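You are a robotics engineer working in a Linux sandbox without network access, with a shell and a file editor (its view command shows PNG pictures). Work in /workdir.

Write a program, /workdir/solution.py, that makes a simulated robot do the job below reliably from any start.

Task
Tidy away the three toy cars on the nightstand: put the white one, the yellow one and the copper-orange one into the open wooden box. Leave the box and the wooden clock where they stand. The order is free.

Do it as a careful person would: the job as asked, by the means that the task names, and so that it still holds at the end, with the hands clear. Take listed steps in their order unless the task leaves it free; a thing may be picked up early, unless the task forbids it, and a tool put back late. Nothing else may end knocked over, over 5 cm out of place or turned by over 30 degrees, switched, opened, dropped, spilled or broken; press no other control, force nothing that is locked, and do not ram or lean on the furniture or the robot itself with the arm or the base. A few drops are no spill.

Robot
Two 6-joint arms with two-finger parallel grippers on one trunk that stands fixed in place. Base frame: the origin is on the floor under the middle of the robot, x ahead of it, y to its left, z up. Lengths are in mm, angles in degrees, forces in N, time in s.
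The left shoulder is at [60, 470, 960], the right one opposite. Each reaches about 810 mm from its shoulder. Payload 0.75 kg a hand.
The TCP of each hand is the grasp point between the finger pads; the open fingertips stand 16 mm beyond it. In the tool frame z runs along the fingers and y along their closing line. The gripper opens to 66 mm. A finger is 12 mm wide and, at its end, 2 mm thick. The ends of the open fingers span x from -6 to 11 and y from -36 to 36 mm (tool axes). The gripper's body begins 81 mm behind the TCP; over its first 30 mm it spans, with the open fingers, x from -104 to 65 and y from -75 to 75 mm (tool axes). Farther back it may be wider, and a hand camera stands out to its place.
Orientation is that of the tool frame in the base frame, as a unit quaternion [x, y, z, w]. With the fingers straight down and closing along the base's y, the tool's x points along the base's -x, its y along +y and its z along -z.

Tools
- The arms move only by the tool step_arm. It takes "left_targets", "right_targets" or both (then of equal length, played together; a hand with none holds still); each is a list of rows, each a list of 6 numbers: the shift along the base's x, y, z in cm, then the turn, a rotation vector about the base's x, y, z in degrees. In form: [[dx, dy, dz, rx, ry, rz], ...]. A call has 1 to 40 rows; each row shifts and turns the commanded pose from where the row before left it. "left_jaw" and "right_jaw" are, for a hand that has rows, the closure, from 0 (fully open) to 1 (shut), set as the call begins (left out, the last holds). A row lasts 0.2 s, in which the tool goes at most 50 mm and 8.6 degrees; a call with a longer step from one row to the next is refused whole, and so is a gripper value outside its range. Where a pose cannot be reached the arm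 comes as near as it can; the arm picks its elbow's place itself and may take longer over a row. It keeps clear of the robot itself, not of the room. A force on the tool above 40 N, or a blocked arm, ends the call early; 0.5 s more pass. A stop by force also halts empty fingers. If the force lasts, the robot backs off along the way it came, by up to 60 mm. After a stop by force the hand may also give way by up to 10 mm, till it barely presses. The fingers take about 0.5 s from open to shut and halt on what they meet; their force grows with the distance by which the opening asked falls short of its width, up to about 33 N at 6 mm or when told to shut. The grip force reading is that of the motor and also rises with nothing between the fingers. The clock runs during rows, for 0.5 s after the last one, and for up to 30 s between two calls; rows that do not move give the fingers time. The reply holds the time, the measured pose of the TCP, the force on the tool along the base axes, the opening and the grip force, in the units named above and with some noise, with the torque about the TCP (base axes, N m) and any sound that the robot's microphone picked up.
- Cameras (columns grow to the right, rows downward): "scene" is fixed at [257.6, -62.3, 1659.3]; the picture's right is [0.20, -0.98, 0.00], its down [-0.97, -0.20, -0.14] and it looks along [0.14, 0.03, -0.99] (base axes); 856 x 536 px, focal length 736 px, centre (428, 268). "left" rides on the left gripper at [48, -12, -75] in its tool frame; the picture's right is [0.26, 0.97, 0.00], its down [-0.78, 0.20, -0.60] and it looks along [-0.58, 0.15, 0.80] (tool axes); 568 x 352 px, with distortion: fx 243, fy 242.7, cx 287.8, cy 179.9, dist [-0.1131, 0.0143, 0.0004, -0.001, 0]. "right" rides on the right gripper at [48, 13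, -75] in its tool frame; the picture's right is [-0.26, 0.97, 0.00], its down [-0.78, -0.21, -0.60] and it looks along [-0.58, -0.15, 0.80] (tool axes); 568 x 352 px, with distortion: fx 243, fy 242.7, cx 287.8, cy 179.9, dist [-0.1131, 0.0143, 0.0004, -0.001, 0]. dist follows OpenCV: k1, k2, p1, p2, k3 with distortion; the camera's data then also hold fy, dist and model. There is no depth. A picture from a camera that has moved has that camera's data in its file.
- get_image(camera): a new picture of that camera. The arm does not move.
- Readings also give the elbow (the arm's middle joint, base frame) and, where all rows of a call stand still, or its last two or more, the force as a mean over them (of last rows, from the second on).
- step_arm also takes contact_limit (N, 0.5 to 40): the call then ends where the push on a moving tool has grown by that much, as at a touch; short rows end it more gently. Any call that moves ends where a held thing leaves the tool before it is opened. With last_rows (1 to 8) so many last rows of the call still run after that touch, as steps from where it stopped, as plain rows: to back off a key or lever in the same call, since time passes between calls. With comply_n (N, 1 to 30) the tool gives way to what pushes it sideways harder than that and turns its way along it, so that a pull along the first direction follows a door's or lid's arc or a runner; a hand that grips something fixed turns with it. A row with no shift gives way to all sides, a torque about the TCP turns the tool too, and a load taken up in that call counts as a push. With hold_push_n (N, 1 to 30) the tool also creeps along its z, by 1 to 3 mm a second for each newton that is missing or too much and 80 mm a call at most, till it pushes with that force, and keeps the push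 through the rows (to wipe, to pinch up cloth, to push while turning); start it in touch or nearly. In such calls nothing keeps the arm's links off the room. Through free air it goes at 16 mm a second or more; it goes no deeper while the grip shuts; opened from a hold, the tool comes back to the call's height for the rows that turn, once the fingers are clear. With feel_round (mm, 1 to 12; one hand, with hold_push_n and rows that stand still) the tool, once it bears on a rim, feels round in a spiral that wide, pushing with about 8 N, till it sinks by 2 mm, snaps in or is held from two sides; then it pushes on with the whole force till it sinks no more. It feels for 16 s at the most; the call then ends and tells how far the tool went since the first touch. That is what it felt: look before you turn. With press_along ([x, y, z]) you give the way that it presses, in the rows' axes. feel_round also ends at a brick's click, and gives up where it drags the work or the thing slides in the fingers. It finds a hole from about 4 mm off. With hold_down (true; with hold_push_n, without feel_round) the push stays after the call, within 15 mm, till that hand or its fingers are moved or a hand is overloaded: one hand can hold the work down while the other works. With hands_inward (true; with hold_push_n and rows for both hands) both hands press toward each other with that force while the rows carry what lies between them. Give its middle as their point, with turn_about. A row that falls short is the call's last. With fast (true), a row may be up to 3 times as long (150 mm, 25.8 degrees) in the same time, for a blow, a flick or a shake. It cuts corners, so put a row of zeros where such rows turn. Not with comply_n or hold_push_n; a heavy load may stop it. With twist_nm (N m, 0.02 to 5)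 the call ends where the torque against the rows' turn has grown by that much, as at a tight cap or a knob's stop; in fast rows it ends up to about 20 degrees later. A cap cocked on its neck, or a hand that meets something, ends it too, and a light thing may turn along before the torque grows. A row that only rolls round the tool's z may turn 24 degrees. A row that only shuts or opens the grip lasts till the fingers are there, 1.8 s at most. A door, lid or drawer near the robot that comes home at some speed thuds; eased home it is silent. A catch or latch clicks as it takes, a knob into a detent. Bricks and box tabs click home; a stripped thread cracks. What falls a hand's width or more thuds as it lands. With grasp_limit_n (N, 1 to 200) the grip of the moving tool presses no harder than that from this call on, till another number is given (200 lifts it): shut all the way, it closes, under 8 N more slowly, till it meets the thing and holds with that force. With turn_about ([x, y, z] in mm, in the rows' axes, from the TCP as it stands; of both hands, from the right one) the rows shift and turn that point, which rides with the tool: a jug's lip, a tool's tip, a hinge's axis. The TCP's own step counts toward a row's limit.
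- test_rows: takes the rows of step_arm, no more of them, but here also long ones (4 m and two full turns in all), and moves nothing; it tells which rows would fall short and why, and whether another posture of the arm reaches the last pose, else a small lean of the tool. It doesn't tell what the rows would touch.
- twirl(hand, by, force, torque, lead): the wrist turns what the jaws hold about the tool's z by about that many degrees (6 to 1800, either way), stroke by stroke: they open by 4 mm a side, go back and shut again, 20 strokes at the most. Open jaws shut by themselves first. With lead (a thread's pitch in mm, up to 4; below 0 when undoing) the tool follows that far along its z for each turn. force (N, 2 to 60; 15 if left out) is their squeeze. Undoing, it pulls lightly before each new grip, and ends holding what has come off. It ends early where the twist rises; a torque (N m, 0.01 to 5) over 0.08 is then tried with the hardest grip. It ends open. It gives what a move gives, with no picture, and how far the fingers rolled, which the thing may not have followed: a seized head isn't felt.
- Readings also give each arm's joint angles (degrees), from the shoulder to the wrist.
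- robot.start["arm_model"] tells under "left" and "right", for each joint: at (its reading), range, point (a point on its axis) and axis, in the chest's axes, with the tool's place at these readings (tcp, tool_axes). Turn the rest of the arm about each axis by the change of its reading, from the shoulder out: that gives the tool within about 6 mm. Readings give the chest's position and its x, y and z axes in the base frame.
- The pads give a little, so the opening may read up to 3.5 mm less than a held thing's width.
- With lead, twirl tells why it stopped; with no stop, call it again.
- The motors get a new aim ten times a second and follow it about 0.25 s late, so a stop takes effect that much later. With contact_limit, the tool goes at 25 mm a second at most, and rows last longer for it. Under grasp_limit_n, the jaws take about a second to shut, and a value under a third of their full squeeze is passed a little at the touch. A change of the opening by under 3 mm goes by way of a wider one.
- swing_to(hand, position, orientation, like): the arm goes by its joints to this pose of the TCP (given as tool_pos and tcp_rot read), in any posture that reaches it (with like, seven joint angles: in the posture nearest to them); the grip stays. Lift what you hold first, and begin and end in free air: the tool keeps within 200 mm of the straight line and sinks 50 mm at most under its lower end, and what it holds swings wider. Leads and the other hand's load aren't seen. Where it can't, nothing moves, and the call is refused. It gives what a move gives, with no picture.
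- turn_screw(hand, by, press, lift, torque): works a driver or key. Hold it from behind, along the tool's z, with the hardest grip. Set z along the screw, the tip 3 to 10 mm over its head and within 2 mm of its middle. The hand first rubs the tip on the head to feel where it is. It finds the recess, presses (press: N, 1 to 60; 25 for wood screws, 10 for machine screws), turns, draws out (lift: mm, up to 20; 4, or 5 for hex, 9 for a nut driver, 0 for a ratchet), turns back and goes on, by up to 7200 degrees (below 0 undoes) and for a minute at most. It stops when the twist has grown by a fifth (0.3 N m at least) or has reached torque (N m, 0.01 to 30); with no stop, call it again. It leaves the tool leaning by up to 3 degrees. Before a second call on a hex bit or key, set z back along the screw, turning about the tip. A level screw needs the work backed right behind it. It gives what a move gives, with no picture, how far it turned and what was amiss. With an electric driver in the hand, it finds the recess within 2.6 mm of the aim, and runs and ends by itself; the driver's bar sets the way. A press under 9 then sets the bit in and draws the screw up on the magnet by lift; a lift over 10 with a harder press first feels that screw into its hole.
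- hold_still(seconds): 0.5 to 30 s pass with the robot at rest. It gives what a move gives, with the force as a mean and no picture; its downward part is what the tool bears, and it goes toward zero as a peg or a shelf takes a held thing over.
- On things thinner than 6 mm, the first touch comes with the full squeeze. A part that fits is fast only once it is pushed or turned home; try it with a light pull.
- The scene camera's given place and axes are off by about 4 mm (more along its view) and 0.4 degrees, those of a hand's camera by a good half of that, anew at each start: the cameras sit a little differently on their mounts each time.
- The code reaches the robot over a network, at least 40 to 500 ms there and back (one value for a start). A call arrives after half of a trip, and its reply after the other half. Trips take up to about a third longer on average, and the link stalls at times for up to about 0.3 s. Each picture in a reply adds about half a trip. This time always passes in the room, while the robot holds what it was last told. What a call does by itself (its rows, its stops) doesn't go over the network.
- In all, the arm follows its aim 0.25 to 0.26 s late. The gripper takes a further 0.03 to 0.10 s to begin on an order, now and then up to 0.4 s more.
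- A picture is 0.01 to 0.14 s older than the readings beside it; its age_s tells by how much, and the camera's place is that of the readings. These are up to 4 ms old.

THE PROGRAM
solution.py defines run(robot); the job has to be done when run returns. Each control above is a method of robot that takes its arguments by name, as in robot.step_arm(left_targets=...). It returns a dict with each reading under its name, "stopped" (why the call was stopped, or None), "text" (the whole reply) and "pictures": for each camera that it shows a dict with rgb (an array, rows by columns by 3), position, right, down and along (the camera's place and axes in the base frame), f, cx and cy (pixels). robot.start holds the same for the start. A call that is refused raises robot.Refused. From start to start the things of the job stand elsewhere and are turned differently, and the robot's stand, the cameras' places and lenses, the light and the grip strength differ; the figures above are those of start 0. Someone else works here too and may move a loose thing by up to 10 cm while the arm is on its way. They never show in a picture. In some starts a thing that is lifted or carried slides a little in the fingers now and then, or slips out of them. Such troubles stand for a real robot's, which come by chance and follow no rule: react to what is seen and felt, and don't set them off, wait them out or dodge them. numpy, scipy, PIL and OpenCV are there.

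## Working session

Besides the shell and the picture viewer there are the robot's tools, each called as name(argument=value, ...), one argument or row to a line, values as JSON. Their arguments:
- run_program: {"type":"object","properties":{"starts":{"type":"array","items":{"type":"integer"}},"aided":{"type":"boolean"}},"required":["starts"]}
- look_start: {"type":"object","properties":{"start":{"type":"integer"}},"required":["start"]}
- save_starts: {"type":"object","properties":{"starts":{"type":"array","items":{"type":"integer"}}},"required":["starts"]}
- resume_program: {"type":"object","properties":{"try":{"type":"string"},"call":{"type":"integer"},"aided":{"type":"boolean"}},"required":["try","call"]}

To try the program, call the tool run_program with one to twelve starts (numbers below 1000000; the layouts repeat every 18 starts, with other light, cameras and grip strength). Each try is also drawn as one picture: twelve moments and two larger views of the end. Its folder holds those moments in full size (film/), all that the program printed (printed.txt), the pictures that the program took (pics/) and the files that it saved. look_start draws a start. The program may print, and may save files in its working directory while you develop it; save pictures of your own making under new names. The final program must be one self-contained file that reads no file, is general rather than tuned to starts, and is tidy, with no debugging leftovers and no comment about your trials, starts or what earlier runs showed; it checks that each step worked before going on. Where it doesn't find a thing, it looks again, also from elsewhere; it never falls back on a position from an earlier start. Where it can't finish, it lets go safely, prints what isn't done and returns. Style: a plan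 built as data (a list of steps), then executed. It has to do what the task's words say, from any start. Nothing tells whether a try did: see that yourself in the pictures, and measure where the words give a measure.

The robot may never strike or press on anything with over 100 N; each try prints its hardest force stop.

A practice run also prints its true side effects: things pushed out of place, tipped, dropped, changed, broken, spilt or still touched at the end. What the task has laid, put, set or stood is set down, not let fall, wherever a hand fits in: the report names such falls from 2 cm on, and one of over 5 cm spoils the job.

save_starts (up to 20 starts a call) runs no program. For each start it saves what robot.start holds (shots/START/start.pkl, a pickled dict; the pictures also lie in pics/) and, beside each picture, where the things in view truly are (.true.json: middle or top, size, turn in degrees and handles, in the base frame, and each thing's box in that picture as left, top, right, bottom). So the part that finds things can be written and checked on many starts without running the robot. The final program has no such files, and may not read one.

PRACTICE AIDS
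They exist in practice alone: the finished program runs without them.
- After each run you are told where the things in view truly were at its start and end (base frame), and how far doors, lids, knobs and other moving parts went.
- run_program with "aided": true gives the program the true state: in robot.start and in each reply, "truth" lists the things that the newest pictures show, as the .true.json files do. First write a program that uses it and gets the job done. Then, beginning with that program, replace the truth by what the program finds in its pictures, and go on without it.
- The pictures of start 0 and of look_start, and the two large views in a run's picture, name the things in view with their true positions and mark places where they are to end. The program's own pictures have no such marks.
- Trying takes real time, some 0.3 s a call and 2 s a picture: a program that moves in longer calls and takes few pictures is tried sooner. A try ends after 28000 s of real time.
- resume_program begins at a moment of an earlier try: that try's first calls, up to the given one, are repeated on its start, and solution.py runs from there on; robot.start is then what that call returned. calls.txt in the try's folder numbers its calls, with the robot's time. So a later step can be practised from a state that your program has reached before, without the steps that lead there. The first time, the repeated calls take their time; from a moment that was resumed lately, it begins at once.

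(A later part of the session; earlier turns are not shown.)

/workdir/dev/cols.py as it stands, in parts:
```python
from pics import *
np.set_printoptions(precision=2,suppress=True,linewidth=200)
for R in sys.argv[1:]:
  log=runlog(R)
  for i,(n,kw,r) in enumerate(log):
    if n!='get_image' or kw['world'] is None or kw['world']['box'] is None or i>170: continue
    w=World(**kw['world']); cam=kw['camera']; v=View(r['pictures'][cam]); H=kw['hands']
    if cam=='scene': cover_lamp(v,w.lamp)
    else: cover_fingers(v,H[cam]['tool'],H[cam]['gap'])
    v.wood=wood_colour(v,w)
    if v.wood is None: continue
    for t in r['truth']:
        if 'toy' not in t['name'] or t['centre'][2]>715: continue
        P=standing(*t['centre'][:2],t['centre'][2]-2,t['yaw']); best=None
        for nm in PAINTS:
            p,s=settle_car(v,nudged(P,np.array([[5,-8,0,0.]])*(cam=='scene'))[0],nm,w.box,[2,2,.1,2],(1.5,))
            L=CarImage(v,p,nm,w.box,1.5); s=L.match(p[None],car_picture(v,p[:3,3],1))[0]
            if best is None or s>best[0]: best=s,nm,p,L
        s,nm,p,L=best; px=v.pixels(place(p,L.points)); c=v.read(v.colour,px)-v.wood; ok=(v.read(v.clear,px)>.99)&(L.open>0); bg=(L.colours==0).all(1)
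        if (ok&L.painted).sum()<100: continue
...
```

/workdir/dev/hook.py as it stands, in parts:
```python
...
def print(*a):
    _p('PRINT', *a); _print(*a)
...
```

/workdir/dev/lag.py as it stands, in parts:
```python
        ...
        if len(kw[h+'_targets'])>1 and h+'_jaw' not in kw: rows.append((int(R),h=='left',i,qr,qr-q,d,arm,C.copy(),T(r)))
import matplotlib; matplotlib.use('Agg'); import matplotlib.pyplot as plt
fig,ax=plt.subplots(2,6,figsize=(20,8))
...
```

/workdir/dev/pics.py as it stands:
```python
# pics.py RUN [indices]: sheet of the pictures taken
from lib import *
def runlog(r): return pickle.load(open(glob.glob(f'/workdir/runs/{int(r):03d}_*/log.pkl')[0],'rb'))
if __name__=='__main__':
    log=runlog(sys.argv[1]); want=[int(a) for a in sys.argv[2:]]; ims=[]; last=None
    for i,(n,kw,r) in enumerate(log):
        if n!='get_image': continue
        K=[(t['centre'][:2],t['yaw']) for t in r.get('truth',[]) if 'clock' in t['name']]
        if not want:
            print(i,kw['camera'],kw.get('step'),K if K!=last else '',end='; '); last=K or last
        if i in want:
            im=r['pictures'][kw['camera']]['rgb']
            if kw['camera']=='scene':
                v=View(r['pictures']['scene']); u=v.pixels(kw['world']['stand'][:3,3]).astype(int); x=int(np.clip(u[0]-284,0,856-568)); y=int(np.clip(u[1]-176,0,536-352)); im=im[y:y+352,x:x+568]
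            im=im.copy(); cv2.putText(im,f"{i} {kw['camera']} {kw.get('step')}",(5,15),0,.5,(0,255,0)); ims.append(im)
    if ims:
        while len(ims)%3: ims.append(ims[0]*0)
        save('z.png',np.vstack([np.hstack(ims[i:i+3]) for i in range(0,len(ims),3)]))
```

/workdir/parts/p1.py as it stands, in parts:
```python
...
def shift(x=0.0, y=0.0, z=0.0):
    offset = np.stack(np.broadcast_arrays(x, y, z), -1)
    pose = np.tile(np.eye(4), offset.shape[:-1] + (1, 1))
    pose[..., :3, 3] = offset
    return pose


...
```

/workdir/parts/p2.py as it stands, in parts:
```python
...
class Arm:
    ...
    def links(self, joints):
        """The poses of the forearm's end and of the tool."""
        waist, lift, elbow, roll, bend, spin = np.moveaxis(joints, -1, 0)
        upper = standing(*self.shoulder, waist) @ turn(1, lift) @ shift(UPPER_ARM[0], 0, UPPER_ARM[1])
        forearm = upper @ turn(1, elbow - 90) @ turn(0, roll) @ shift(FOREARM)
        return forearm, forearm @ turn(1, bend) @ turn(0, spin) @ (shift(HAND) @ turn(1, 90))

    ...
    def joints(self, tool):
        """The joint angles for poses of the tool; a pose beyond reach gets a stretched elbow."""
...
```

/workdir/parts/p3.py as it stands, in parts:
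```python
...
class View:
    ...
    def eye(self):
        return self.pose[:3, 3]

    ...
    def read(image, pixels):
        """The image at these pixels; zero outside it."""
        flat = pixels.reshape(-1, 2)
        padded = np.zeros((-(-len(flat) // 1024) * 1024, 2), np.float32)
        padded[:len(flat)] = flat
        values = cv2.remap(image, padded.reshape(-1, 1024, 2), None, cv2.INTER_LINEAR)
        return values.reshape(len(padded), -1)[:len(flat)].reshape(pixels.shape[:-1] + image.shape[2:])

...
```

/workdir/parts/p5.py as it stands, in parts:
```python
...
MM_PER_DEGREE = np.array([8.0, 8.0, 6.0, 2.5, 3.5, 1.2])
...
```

View /workdir/dev/z.png

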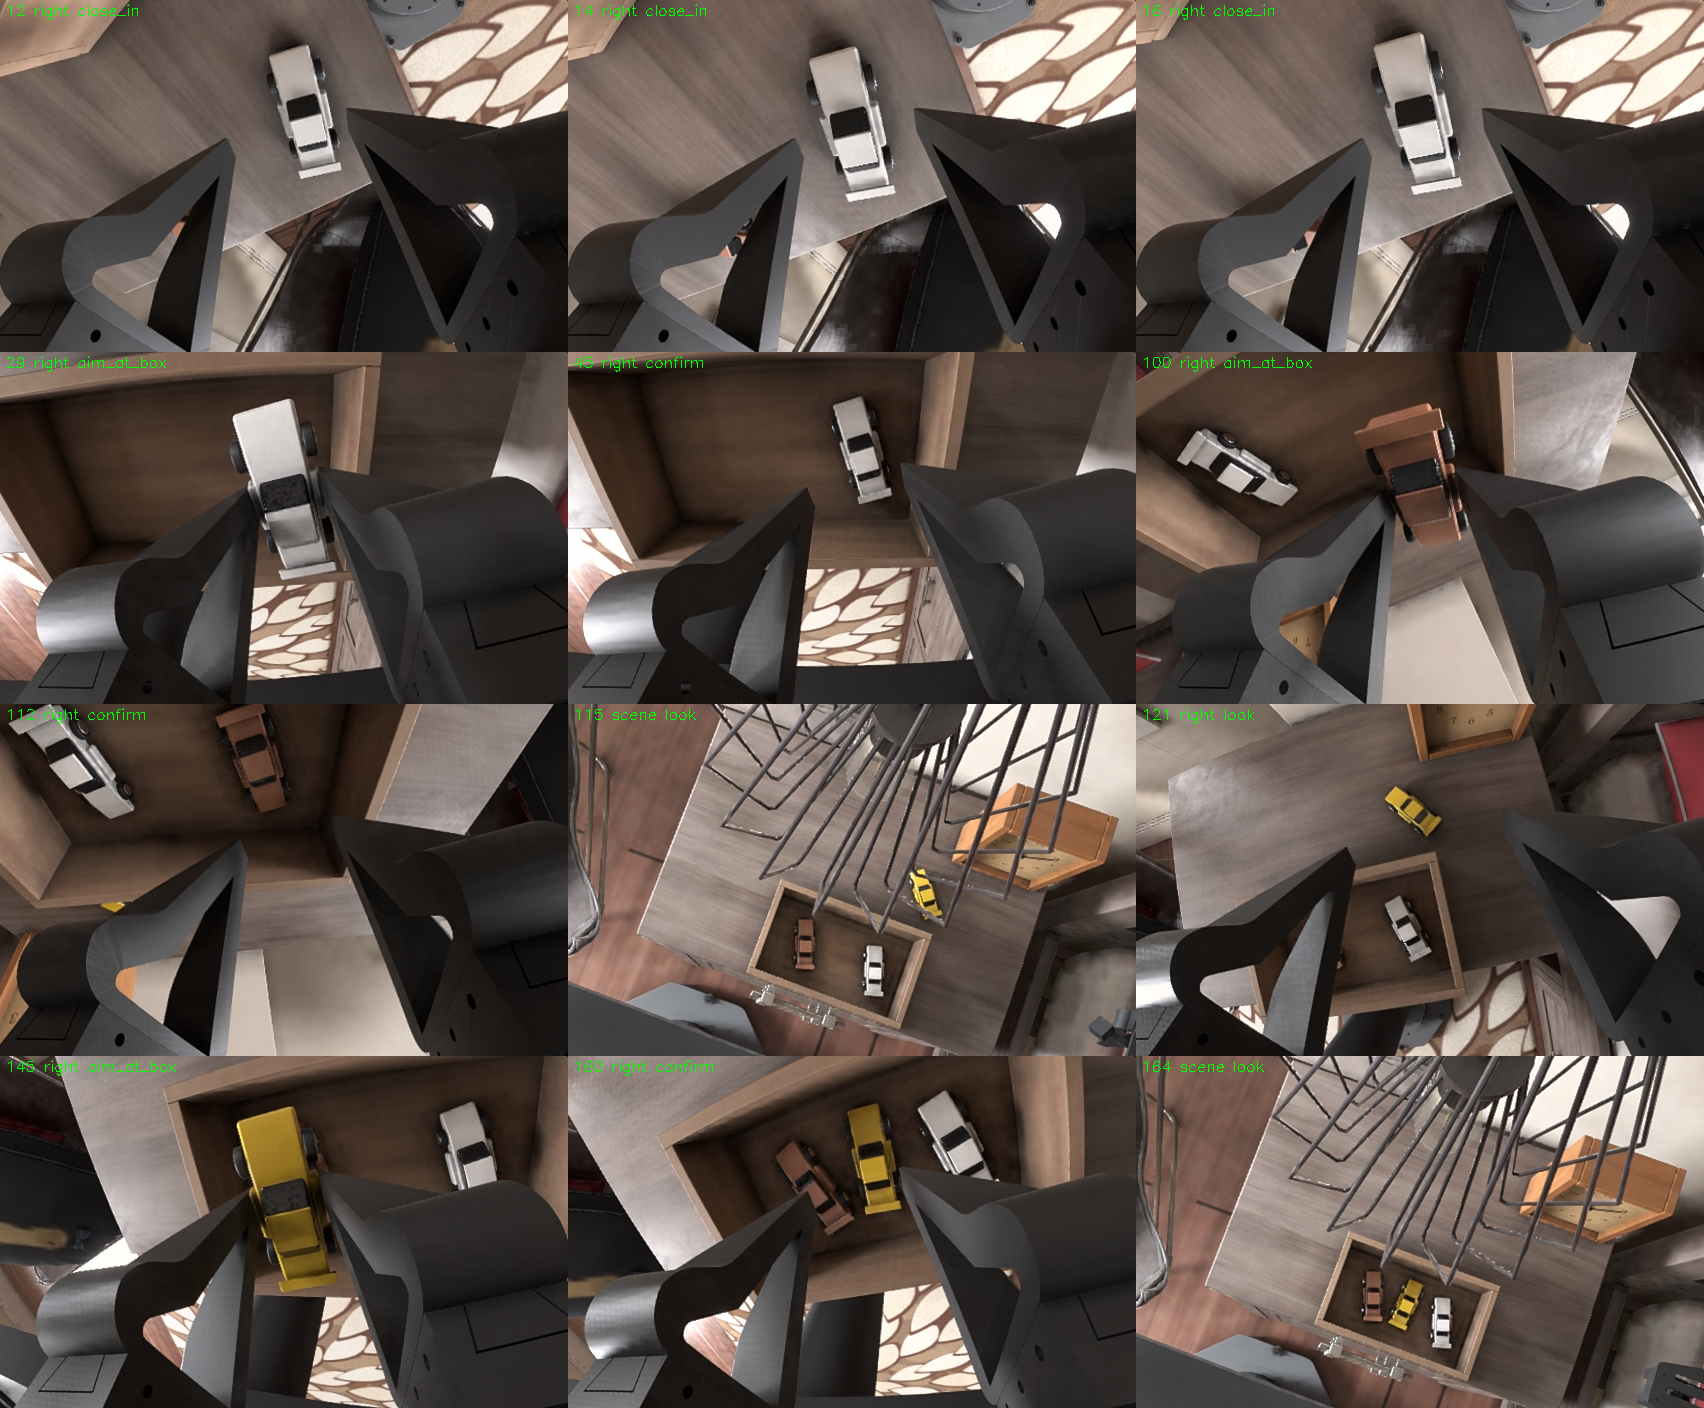

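```bash
cd /workdir/dev; sed -i 's|padded = np.zeros((-(-len(flat) // 1024) \* 1024, 2), np.float32)|padded = np.zeros(((len(flat) // 1024 + 1) * 1024, 2), np.float32)|' ../parts/p3.py
python - <<'EOF'
s=open('lag.py').read(); s=s[:s.index('import matplotlib')]
s+='''np.set_printoptions(precision=2,suppress=True,linewidth=200)
for key in sorted(set(r[:2] for r in rows)):
    S=[r for r in rows if r[:2]==key]; Q=np.array([r[3] for r in S]); E=np.array([r[4] for r in S]); D=np.array([r[5] for r in S]); arm=S[0][6]
    if len(S)<15: continue
    F,Tl=arm.links(Q); rad=lambda P:np.hypot(*(P[:,:2,3]-arm.shoulder[:2]).T)
    el=59.55*np.cos(np.radians(Q[:,1]))+300*np.sin(np.radians(Q[:,1])); w=rad(F); hm=rad(Tl@shift(0,0,-110))
    X=[w,(2*el+w+hm)/4,(w+hm)/2-el,Q[:,4],hm-w,Q[:,5]]
    # start offset: tool-frame rotation (3) and base shift (3)
    C=np.array([r[7] for r in S]); from scipy.optimize import least_squares
    def res(p,show=False):
        R=np.eye(4); R[:3,:3]=Rotation.from_rotvec(p[3:],degrees=True).as_matrix(); E=Q-arm.joints(shift(*p[:3])@C@R); out=[]
        for j in range(6):
            x=X[j]/100; A=np.c_[x,D[:,j],x*D[:,j]] if j in(1,2) else np.c_[x,D[:,j]] if j==4 else D[:,[j]]
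            c=np.linalg.lstsq(A,E[:,j],rcond=None)[0]; out.append((E[:,j]-A@c)*MM_PER_DEGREE[j])
            if show: print('  j',j,c,'rms',np.std(E[:,j]-A@c).round(2),'x range',x.min().round(1),x.max().round(1))
        return np.concatenate(out)
    p=least_squares(res,np.zeros(6),diff_step=1e-3,x_scale=1).x; print(key,len(S),p); res(p,True)
'''
open('lag.py','w').write(s)
EOF
python lag.py 6;  python cols.py 6 | sort -k3,4 | cut -c1-130 | head -60
```

```text
(6, False) 100 [ 0.56  0.37  8.36 -0.32 -1.1  -0.01]
  j 0 [-0.15] rms 0.14 x range 2.6 5.7
  j 1 [ 0.41 -0.42 -0.22] rms 0.15 x range 1.2 4.3
  j 2 [ 0.17 -0.44  0.03] rms 0.17 x range 1.4 2.8
  j 3 [-0.15] rms 0.22 x range 0.2 0.9
  j 4 [ 0.27 -0.18] rms 0.2 x range -0.6 0.4
  j 5 [-0.22] rms 0.29 x range -1.6 1.7
48 s     cop 0.57 ring [-0.01 -0.02 -0.02] paint-ring [0.24 0.19 0.13] dark-ring [-0.55  0.06  0.02]
80 s     cop 0.62 ring [-0.08 -0.02 -0.01] paint-ring [0.34 0.2  0.12] dark-ring [-0.44  0.08  0.01]
54 l     cop 0.64 ring [-0.1  -0.   -0.01] paint-ring [0.18 0.22 0.14] dark-ring [-0.3  -0.11 -0.04]
52 l     cop 0.70 ring [-0.12 -0.   -0.01] paint-ring [0.27 0.23 0.14] dark-ring [-0.57 -0.06 -0.03]
77 l     cop 0.70 ring [-0.13 -0.   -0.  ] paint-ring [0.27 0.24 0.15] dark-ring [-0.74 -0.06 -0.05]
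88 r     cop 0.72 ring [-0.24  0.01  0.  ] paint-ring [0.23 0.23 0.14] dark-ring [-0.56 -0.11 -0.06]
85 r     cop 0.73 ring [-0.19  0.    0.  ] paint-ring [0.36 0.23 0.14] dark-ring [-0.64 -0.07 -0.07]
14 r     whi 0.72 ring [-0.19 -0.04 -0.02] paint-ring [ 0.63 -0.05 -0.03] dark-ring [-1.02 -0.03 -0.01]
16 r     whi 0.73 ring [-0.21 -0.03 -0.02] paint-ring [ 0.64 -0.06 -0.03] dark-ring [-1.   -0.02 -0.01]
12 r     whi 0.76 ring [-0.21 -0.03 -0.02] paint-ring [ 0.72 -0.06 -0.03] dark-ring [-0.99 -0.04 -0.02]
115 s     yel 0.67 ring [-0.53  0.02  0.04] paint-ring [0.63 0.03 0.68] dark-ring [-0.22  0.02  0.42]
48 s     yel 0.67 ring [-0.5   0.02  0.03] paint-ring [0.62 0.03 0.69] dark-ring [-0.24  0.02  0.41]
80 s     yel 0.67 ring [-0.5   0.02  0.03] paint-ring [0.63 0.03 0.68] dark-ring [-0.23  0.02  0.43]
121 r     yel 0.78 ring [-0.64  0.03  0.03] paint-ring [0.7  0.05 0.73] dark-ring [-0.16 -0.    0.26]
128 r     yel 0.85 ring [-0.22  0.    0.  ] paint-ring [0.72 0.07 0.92] dark-ring [-0.07 -0.06  0.02]
130 r     yel 0.85 ring [-0.2  0.   0. ] paint-ring [0.52 0.07 0.93] dark-ring [ 0.02 -0.09 -0.03]
112 r BOX cop 0.65 ring [-1.32  0.16  0.18] paint-ring [ 0.67  0.11 -0.01] dark-ring [-0.26 -0.09 -0.14]
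115 s BOX cop 0.52 ring [-1.02  0.13  0.14] paint-ring [ 0.63  0.1  -0.01] dark-ring [-0.27  0.05 -0.05]
160 r BOX cop 0.53 ring [-1.5   0.2   0.21] paint-ring [ 0.69  0.08 -0.03] dark-ring [-0.28 -0.09 -0.14]
100 r BOX whi 0.76 ring [-1.15  0.17  0.16] paint-ring [ 1.34 -0.21 -0.18] dark-ring [-0.22 -0.14 -0.14]
112 r BOX whi 0.76 ring [-1.07  0.15  0.15] paint-ring [ 1.33 -0.21 -0.18] dark-ring [-0.25 -0.14 -0.15]
115 s BOX whi 0.75 ring [-0.84  0.1   0.1 ] paint-ring [ 1.21 -0.2  -0.16] dark-ring [-0.11 -0.16 -0.15]
121 r BOX whi 0.73 ring [-0.8   0.11  0.12] paint-ring [ 1.15 -0.19 -0.15] dark-ring [-0.35 -0.14 -0.13]
145 r BOX whi 0.78 ring [-1.38  0.2   0.2 ] paint-ring [ 1.36 -0.22 -0.19] dark-ring [-0.2  -0.19 -0.18]
160 r BOX whi 0.78 ring [-1.51  0.2   0.2 ] paint-ring [ 1.52 -0.22 -0.19] dark-ring [-0.13 -0.18 -0.19]
164 s BOX whi 0.49 ring [-1.07  0.13  0.14] paint-ring [ 0.71  0.09 -0.02] dark-ring [-0.19  0.05 -0.06]
164 s BOX whi 0.75 ring [-0.92  0.1   0.11] paint-ring [ 1.3  -0.2  -0.16] dark-ring [ 0.05 -0.17 -0.15]
169 r BOX whi 0.75 ring [-0.93  0.12  0.12] paint-ring [ 1.29 -0.2  -0.16] dark-ring [-0.22 -0.15 -0.15]
45 r BOX whi 0.76 ring [-0.26  0.06  0.08] paint-ring [ 1.19 -0.18 -0.15] dark-ring [-0.4  -0.14 -0.14]
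48 s BOX whi 0.76 ring [-0.81  0.1   0.11] paint-ring [ 1.22 -0.19 -0.16] dark-ring [-0.13 -0.16 -0.15]
80 s BOX whi 0.76 ring [-0.8  0.1  0.1] paint-ring [ 1.21 -0.2  -0.16] dark-ring [-0.15 -0.16 -0.15]
145 r BOX yel 0.10 ring [-0.9   0.16  0.83] paint-ring [0.21 0.   0.14] dark-ring [-0.06  0.    0.03]
160 r BOX yel 0.82 ring [-1.49  0.19  0.19] paint-ring [ 0.83 -0.02  0.67] dark-ring [-0.31 -0.09 -0.06]
164 s BOX yel 0.65 ring [-0.97  0.11  0.14] paint-ring [ 0.73 -0.03  0.67] dark-ring [-0.25 -0.01  0.53]
169 r BOX yel 0.61 ring [-1.06  0.14  0.16] paint-ring [ 0.51 -0.03  0.55] dark-ring [-0.24 -0.03  0.02]
```

```bash
cd /workdir && wc -l parts/*.py && cat parts/p1.py parts/p2.py parts/p3.py
```

```text
  143 parts/p1.py
   93 parts/p2.py
  122 parts/p3.py
  270 parts/p4.py
  289 parts/p5.py
  402 parts/p6.py
 1319 total
"""Put the three toy cars on the nightstand into the wooden box.

The program looks, builds a plan for one car as a list of steps, executes it, and looks again.
Lengths are in mm, angles in degrees, poses are 4 x 4 matrices in the robot's base frame.
"""
from dataclasses import dataclass, field
from functools import partial
from itertools import product

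import cv2
import numpy as np
from scipy.interpolate import BSpline
from scipy.optimize import minimize
from scipy.spatial import ConvexHull
from scipy.spatial.transform import Rotation
from scipy.special import expit

# ---------------------------------------------------------------- shapes of the things

TOP = 691.0                                  # height of the nightstand's top
STAND = np.array([190.0, 277.0])             # half its depth and width; its x points at the wall
LAMP_OVER_STAND = np.array([10.0, 49.0])     # where the pendant hangs, in the nightstand's axes
LAMP_LOOPS = 18
LAMP_WIRE = np.array([[35, 1448], [155, 1150], [96, 1009], [86, 1021], [35, 1213]], float)  # radius, z
BOX = np.array([70.0, 112.0])                # half its width and length
BOX_WALL, BOX_FLOOR, BOX_HEIGHT = 10.0, 10.0, 66.0
CLOCK = np.array([30.0, 65.0, 100.0])        # half its depth, width and height
CAR = np.array([36.0, 14.0, 10.0])           # half its length, width and height

# Colours as (brightness, red over green, green over blue) in logarithms, less the nightstand's.
PAINTS = {"white": (0.8, -0.11, -0.08), "yellow": (0.3, 0.06, 0.85), "copper": (0.35, 0.19, 0.11)}
DARK = (-0.9, -0.1, -0.1)


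# ---------------------------------------------------------------- geometry

UP = np.array([0.0, 0.0, 1.0])


def turn(axis, degrees):
    """Poses that turn about the x (0), y (1) or z (2) axis."""
    angle = np.radians(np.asarray(degrees, float))
    i, j = (axis + 1) % 3, (axis + 2) % 3
    pose = np.tile(np.eye(4), angle.shape + (1, 1))
    pose[..., i, i] = pose[..., j, j] = np.cos(angle)
    pose[..., j, i] = np.sin(angle)
    pose[..., i, j] = -pose[..., j, i]
    return pose


def shift(x=0.0, y=0.0, z=0.0):
    offset = np.stack(np.broadcast_arrays(x, y, z), -1)
    pose = np.tile(np.eye(4), offset.shape[:-1] + (1, 1))
    pose[..., :3, 3] = offset
    return pose


def standing(x, y, z, yaw):
    return shift(x, y, z) @ turn(2, yaw)


def inverse(pose):
    return np.linalg.inv(pose)


def place(pose, points):
    """Points (k x 3) given in the axes of one or many poses, in the outer axes."""
    return points @ np.swapaxes(pose[..., :3, :3], -1, -2) + pose[..., None, :3, 3]


def local(pose, points):
    return ((points - pose[:3, 3]).reshape(-1, 3) @ pose[:3, :3]).reshape(np.shape(points))


def yaw_of(pose):
    return np.degrees(np.arctan2(pose[..., 1, 0], pose[..., 0, 0]))


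def wrap(degrees, period=360.0):
    return (degrees + period / 2) % period - period / 2


def length(vectors):
    return np.sqrt(np.einsum("...i,...i->...", vectors, vectors))


def unit(vectors):
    return vectors / np.maximum(length(vectors), 1e-9)[..., None]


def apart(a, b):
    return length(a[..., :3, 3] - b[..., :3, 3])


def combinations(*axes):
    """Every combination of the axes' values, one column for each axis."""
    return np.stack(np.meshgrid(*axes, indexing="ij"), -1).reshape(-1, len(axes)).astype(float)


def block_distance(points, half):
    """Signed distance from a rectangle or block that lies about the origin."""
    out = np.array([np.abs(points[..., axis]) - size for axis, size in enumerate(half)])
    return np.sqrt((np.maximum(out, 0) ** 2).sum(0)) + np.minimum(out.max(0), 0)


def maximise(score, spread, start=0.0, rounds=8, count=120):
    """Random search that narrows round by round; score rates many parameter rows at once."""
    random = np.random.default_rng(0)
    best = start + np.zeros(len(spread))
    middle, cover = best, np.diag(np.square(spread, dtype=float))
    for _ in range(rounds):
        tries = np.vstack([best, random.multivariate_normal(middle, cover, count)])
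        scores = score(tries)
        elite = tries[np.argsort(-scores)[:count // 8]]
        best, middle = elite[0], elite.mean(0)
        cover = 0.25 * cover + 0.75 * np.cov(elite.T)
    return best, scores.max()


def solid(corners):
    """A convex solid as the planes of its faces."""
    return np.unique(ConvexHull(np.array(corners, float)).equations.round(6), axis=0)


def block(xs, ys, zs):
    return solid(list(product(xs, ys, zs)))


def cast(solids, origin, rays):
    """For each ray: how far it goes to the first solid, which that is (-1 for none), the normal there."""
    reach = np.full(len(rays), np.inf)
    which = np.full(len(rays), -1)
    normal = np.zeros((len(rays), 3))
    for index, planes in enumerate(solids):
        slope = rays @ planes[:, :3].T
        meet = -(planes[:, :3] @ origin + planes[:, 3]) / np.where(np.abs(slope) < 1e-9, 1e-9, slope)
        entries = np.where(slope < -1e-9, meet, -np.inf)
        enter = entries.max(1)
        hit = (enter > 0) & (enter < np.where(slope < -1e-9, np.inf, meet).min(1)) & (enter < reach)
        reach[hit], which[hit], normal[hit] = enter[hit], index, planes[entries[hit].argmax(1), :3]
    return reach, which, normal


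# ---------------------------------------------------------------- the arms

UPPER_ARM = np.array([59.55, 300.0])
FOREARM, HAND = 300.0, 199.7
FINGER_TIP, OPEN = 16.0, 66.0
FINGERS_DOWN = turn(1, 180)
DESK = (shift(-60, 0, 800), np.array([250.0, 570.0, 36.0]))    # the slab that carries both arms

# Joints: waist, shoulder, elbow, forearm roll, wrist bend, wrist roll. The ranges keep a reserve,
# and keep the wrist bent so that each pose of the tool has one posture.
JOINT_LOW = np.array([-120.0, -60.0, 14.0, -130.0, 14.0, -168.0])
JOINT_HIGH = np.array([120.0, 67.5, 150.0, 130.0, 102.0, 168.0])


def finger_section(z):
    """Half width (tool x) and thickness (tool y) of a finger at this z of the tool."""
    back = FINGER_TIP - z
    return np.minimum(6 + 0.3 * back, 29), np.minimum(2 + 0.37 * back, 27)


def hand_balls(gap):
    """Balls (x, y, z, radius) in the tool's axes that fill the gripper; the fingers come first."""
    balls = []
    for side, z in product((-1, 1), (13, 4, -8, -22, -40, -60)):
        width, thick = finger_section(z)
        radius = max(thick / 2, 2.5)
        balls += [(edge * (width - radius), side * (gap + thick) / 2, z, radius) for edge in (-1, 1)]
    balls += [(edge * x, y, -95, 18) for edge in (-1, 1) for x, y in ((9, -58), (17, -21), (17, 21), (9, 58))]
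    balls += [(53, 13, -81, 12), (53, -13, -81, 12), (-81, 0, -104, 31), (-46, 0, -110, 18)]
    balls += [(0, 0, -128, 29), (0, 0, -165, 29)]
    return np.array(balls, float)


FINGER_BALLS = 24
FOREARM_BALLS = np.array([(0, 7, 0, 25), (0, -7, 0, 25), (-35, 13, 0, 26), (-35, -13, 0, 26), (-75, 20, 0, 26),
                          (-75, -20, 0, 26), (-125, 0, 0, 29), (-170, 0, 0, 27), (-215, 0, 0, 28),
                          (-260, 0, 0, 36), (-300, 0, 0, 48)], float)


class Arm:
    """The kinematics of one arm. Joint angles count as the right arm's do, also for the left one."""

    def __init__(self, name, start):
        self.name = name
        self.shoulder = np.add(start["arm_model"][name]["point"][1], start["chest position"])

    def links(self, joints):
        """The poses of the forearm's end and of the tool."""
        waist, lift, elbow, roll, bend, spin = np.moveaxis(joints, -1, 0)
        upper = standing(*self.shoulder, waist) @ turn(1, lift) @ shift(UPPER_ARM[0], 0, UPPER_ARM[1])
        forearm = upper @ turn(1, elbow - 90) @ turn(0, roll) @ shift(FOREARM)
        return forearm, forearm @ turn(1, bend) @ turn(0, spin) @ (shift(HAND) @ turn(1, 90))

    def tool(self, joints):
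        return self.links(joints)[1]

    def joints(self, tool):
        """The joint angles for poses of the tool; a pose beyond reach gets a stretched elbow."""
        along = tool[..., :3, 2]
        x, y, z = np.moveaxis(tool[..., :3, 3] - HAND * along - self.shoulder, -1, 0)
        out, upper = np.hypot(x, y), np.hypot(*UPPER_ARM)
        span = np.hypot(out, z)
        opening = np.arccos(np.clip((upper ** 2 + span ** 2 - FOREARM ** 2) / (2 * upper * span), -1, 1))
        rise = np.arctan2(z, out) + opening
        waist = np.degrees(np.arctan2(y, x))
        lift = np.degrees(np.arctan2(UPPER_ARM[1], UPPER_ARM[0]) - rise)
        droop = np.degrees(np.arctan2(upper * np.sin(rise) - z, out - upper * np.cos(rise)))
        wrist = np.swapaxes(turn(2, waist) @ turn(1, droop), -1, -2) @ tool @ turn(1, -90)
        roll = np.degrees(np.arctan2(wrist[..., 1, 0], -wrist[..., 2, 0]))
        bend = np.degrees(np.arccos(np.clip(wrist[..., 0, 0], -1, 1)))
        spin = np.degrees(np.arctan2(wrist[..., 0, 1], wrist[..., 0, 2]))
        return np.stack([waist, lift, droop + 90 - lift, roll, bend, spin], -1)

    def balls(self, joints, gap):
        """Middles and radii of the balls that fill the hand and the forearm."""
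        forearm, tool = self.links(joints)
        hand = hand_balls(gap)
        middles = np.concatenate([place(tool, hand[:, :3]), place(forearm, FOREARM_BALLS[:, :3])], -2)
        return middles, np.concatenate([hand[:, 3], FOREARM_BALLS[:, 3]])

    def bulk(self, joints):
        """A few large balls that hold the hand and the forearm, for the other arm to keep clear of."""
        forearm, tool = self.links(joints)
        middles = np.vstack([place(tool, np.array([(0, 0, -30), (-15, 0, -105)])),
                             place(forearm, combinations((-30, -150, -270), [0], [0]))])
        return middles, np.array([60.0, 98.0, 60.0, 60.0, 65.0])


def joint_room(joints):
    """How far the joints are inside their ranges."""
    return np.minimum(joints - JOINT_LOW, JOINT_HIGH - joints).min(-1)


# ---------------------------------------------------------------- pictures

CHANNEL_WEIGHT = np.array([1.0, 4.0, 2.5], np.float32)


def blurred(image, sigma):
    return cv2.GaussianBlur(image, (0, 0), sigma)


class View:
    """One picture with its camera, and a mask of the pixels that nothing near the lens covers."""

    def __init__(self, picture):
        self.pose = np.eye(4)
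        self.pose[:3] = np.column_stack([picture[key] for key in ("right", "down", "along", "position")])
        self.focal = np.array([picture["f"], picture.get("fy", picture["f"])])
        self.centre = np.array([picture["cx"], picture["cy"]])
        self.dist = np.array(picture.get("dist", np.zeros(5)), float)
        red, green, blue = np.moveaxis(np.log(picture["rgb"].astype(np.float32) + 8), -1, 0)
        self.colour = np.dstack([(red + green + blue) / 3, red - green, green - blue])
        self.clear = np.ones(red.shape, np.float32)
        self.wood = None
        self.edge_maps = {}

    @property
    def eye(self):
        return self.pose[:3, 3]

    def pixels(self, points):
        seen = local(self.pose, points).astype(np.float32)
        depth = np.maximum(seen[..., 2], 1)
        x, y = np.clip(seen[..., 0] / depth, -3, 3), np.clip(seen[..., 1] / depth, -3, 3)
        if self.dist.any():
            k1, k2, p1, p2, k3 = self.dist.tolist()
            r2 = x * x + y * y
            gain = 1 + r2 * (k1 + r2 * (k2 + r2 * k3))
            x, y = (x * gain + 2 * p1 * x * y + p2 * (r2 + 2 * x * x),
                    y * gain + 2 * p2 * x * y + p1 * (r2 + 2 * y * y))
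        return (np.stack([x, y], -1) * self.focal + self.centre).astype(np.float32)

    def scale(self, point):
        """Pixels for one mm at this point."""
        return self.focal[0] / max(local(self.pose, point)[2], 20)

    @staticmethod
    def read(image, pixels):
        """The image at these pixels; zero outside it."""
        flat = pixels.reshape(-1, 2)
        padded = np.zeros(((len(flat) // 1024 + 1) * 1024, 2), np.float32)
        padded[:len(flat)] = flat
        values = cv2.remap(image, padded.reshape(-1, 1024, 2), None, cv2.INTER_LINEAR)
        return values.reshape(len(padded), -1)[:len(flat)].reshape(pixels.shape[:-1] + image.shape[2:])

    def cover(self, points):
        """Mask what the convex hull of these points hides."""
        cv2.fillConvexPoly(self.clear, cv2.convexHull(self.pixels(points).round().astype(np.int32)), 0)
        self.edge_maps.clear()

    def cover_balls(self, middles, radii):
        corners = unit(combinations([-1, 0, 1], [-1, 0, 1], [-1, 0, 1]))
        for middle, radius in zip(middles, radii):
            if local(self.pose, middle)[2] > radius:
                self.cover(middle + radius * corners)

    def edges(self, blur):
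        """The direction of the edges about each pixel, as a vector at twice their angle."""
        if not self.edge_maps:
            smooth = blurred(self.colour, 0.9) * CHANNEL_WEIGHT
            across, down = (cv2.Sobel(smooth, cv2.CV_32F, *order, scale=1 / 8) for order in ((1, 0), (0, 1)))
            power = (across ** 2 + down ** 2).sum(-1)
            doubled = np.dstack([(down ** 2 - across ** 2).sum(-1), -2 * (across * down).sum(-1)])
            weight = self.clear / (np.sqrt(power) + 1e-6) / (np.sqrt(power) + 0.05)
            self.edge_maps[0] = doubled * weight[..., None]
        if blur not in self.edge_maps:
            self.edge_maps[blur] = blurred(self.edge_maps[0], blur) - blurred(self.edge_maps[0], 3 * blur + 5)
        return self.edge_maps[blur]

    def edge_fit(self, poses, strokes, blur):
        """For each pose, how well the short strokes (k x 2 x 3) of a model lie on edges of the picture."""
        edges, scores = self.edges(round(max(blur, 0.6), 1)), []
        for some in np.array_split(poses, 1 + len(poses) * len(strokes) // 100000):
            ends = self.pixels(place(some, strokes.reshape(-1, 3))).reshape(len(some), -1, 2, 2)
            found = self.read(edges, (ends[:, :, 0] + ends[:, :, 1]) / 2)
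            u, v = np.moveaxis(ends[:, :, 1] - ends[:, :, 0], -1, 0)
            agree = (found[..., 0] * (u * u - v * v) + found[..., 1] * 2 * u * v) / (u * u + v * v + 1e-9)
            scores.append(agree.mean(1))
        return np.concatenate(scores)


def strokes_along(corners, spacing, closed=True):
    """Cut a line through these corners into strokes."""
    corners = np.array(corners, float)
    strokes = []
    for a, b in list(zip(corners, np.roll(corners, -1, 0)))[:None if closed else -1]:
        marks = np.linspace(a, b, max(round(length(b - a) / spacing), 1) + 1)
        strokes.append(np.stack([marks[:-1], marks[1:]], 1))
    return np.concatenate(strokes)


def rectangle(half, z):
    return np.array([(sx * half[0], sy * half[1], z) for sx, sy in ((1, 1), (-1, 1), (-1, -1), (1, -1))], float)


def block_strokes(half, low, high, spacing):
    rings = rectangle(half, low), rectangle(half, high)
    return np.concatenate([strokes_along(ring, spacing) for ring in rings]
                          + [strokes_along(pair, spacing, False) for pair in zip(*rings)])


def in_sight(view, pose, strokes, solids):
    """The strokes that the thing's own solids do not hide."""
    eye = local(pose, view.eye)
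    rays = strokes.mean(1) - eye
    return strokes[cast(solids, eye, unit(rays))[0] > length(rays) - 2]


def lamp_strokes(spacing):
    wire = np.column_stack([LAMP_WIRE[:, 0], np.zeros(len(LAMP_WIRE)), LAMP_WIRE[:, 1]])
    loop = strokes_along(wire, spacing, False).reshape(-1, 3)
    return place(turn(2, np.arange(LAMP_LOOPS) * 360 / LAMP_LOOPS), loop).reshape(-1, 2, 3)
```

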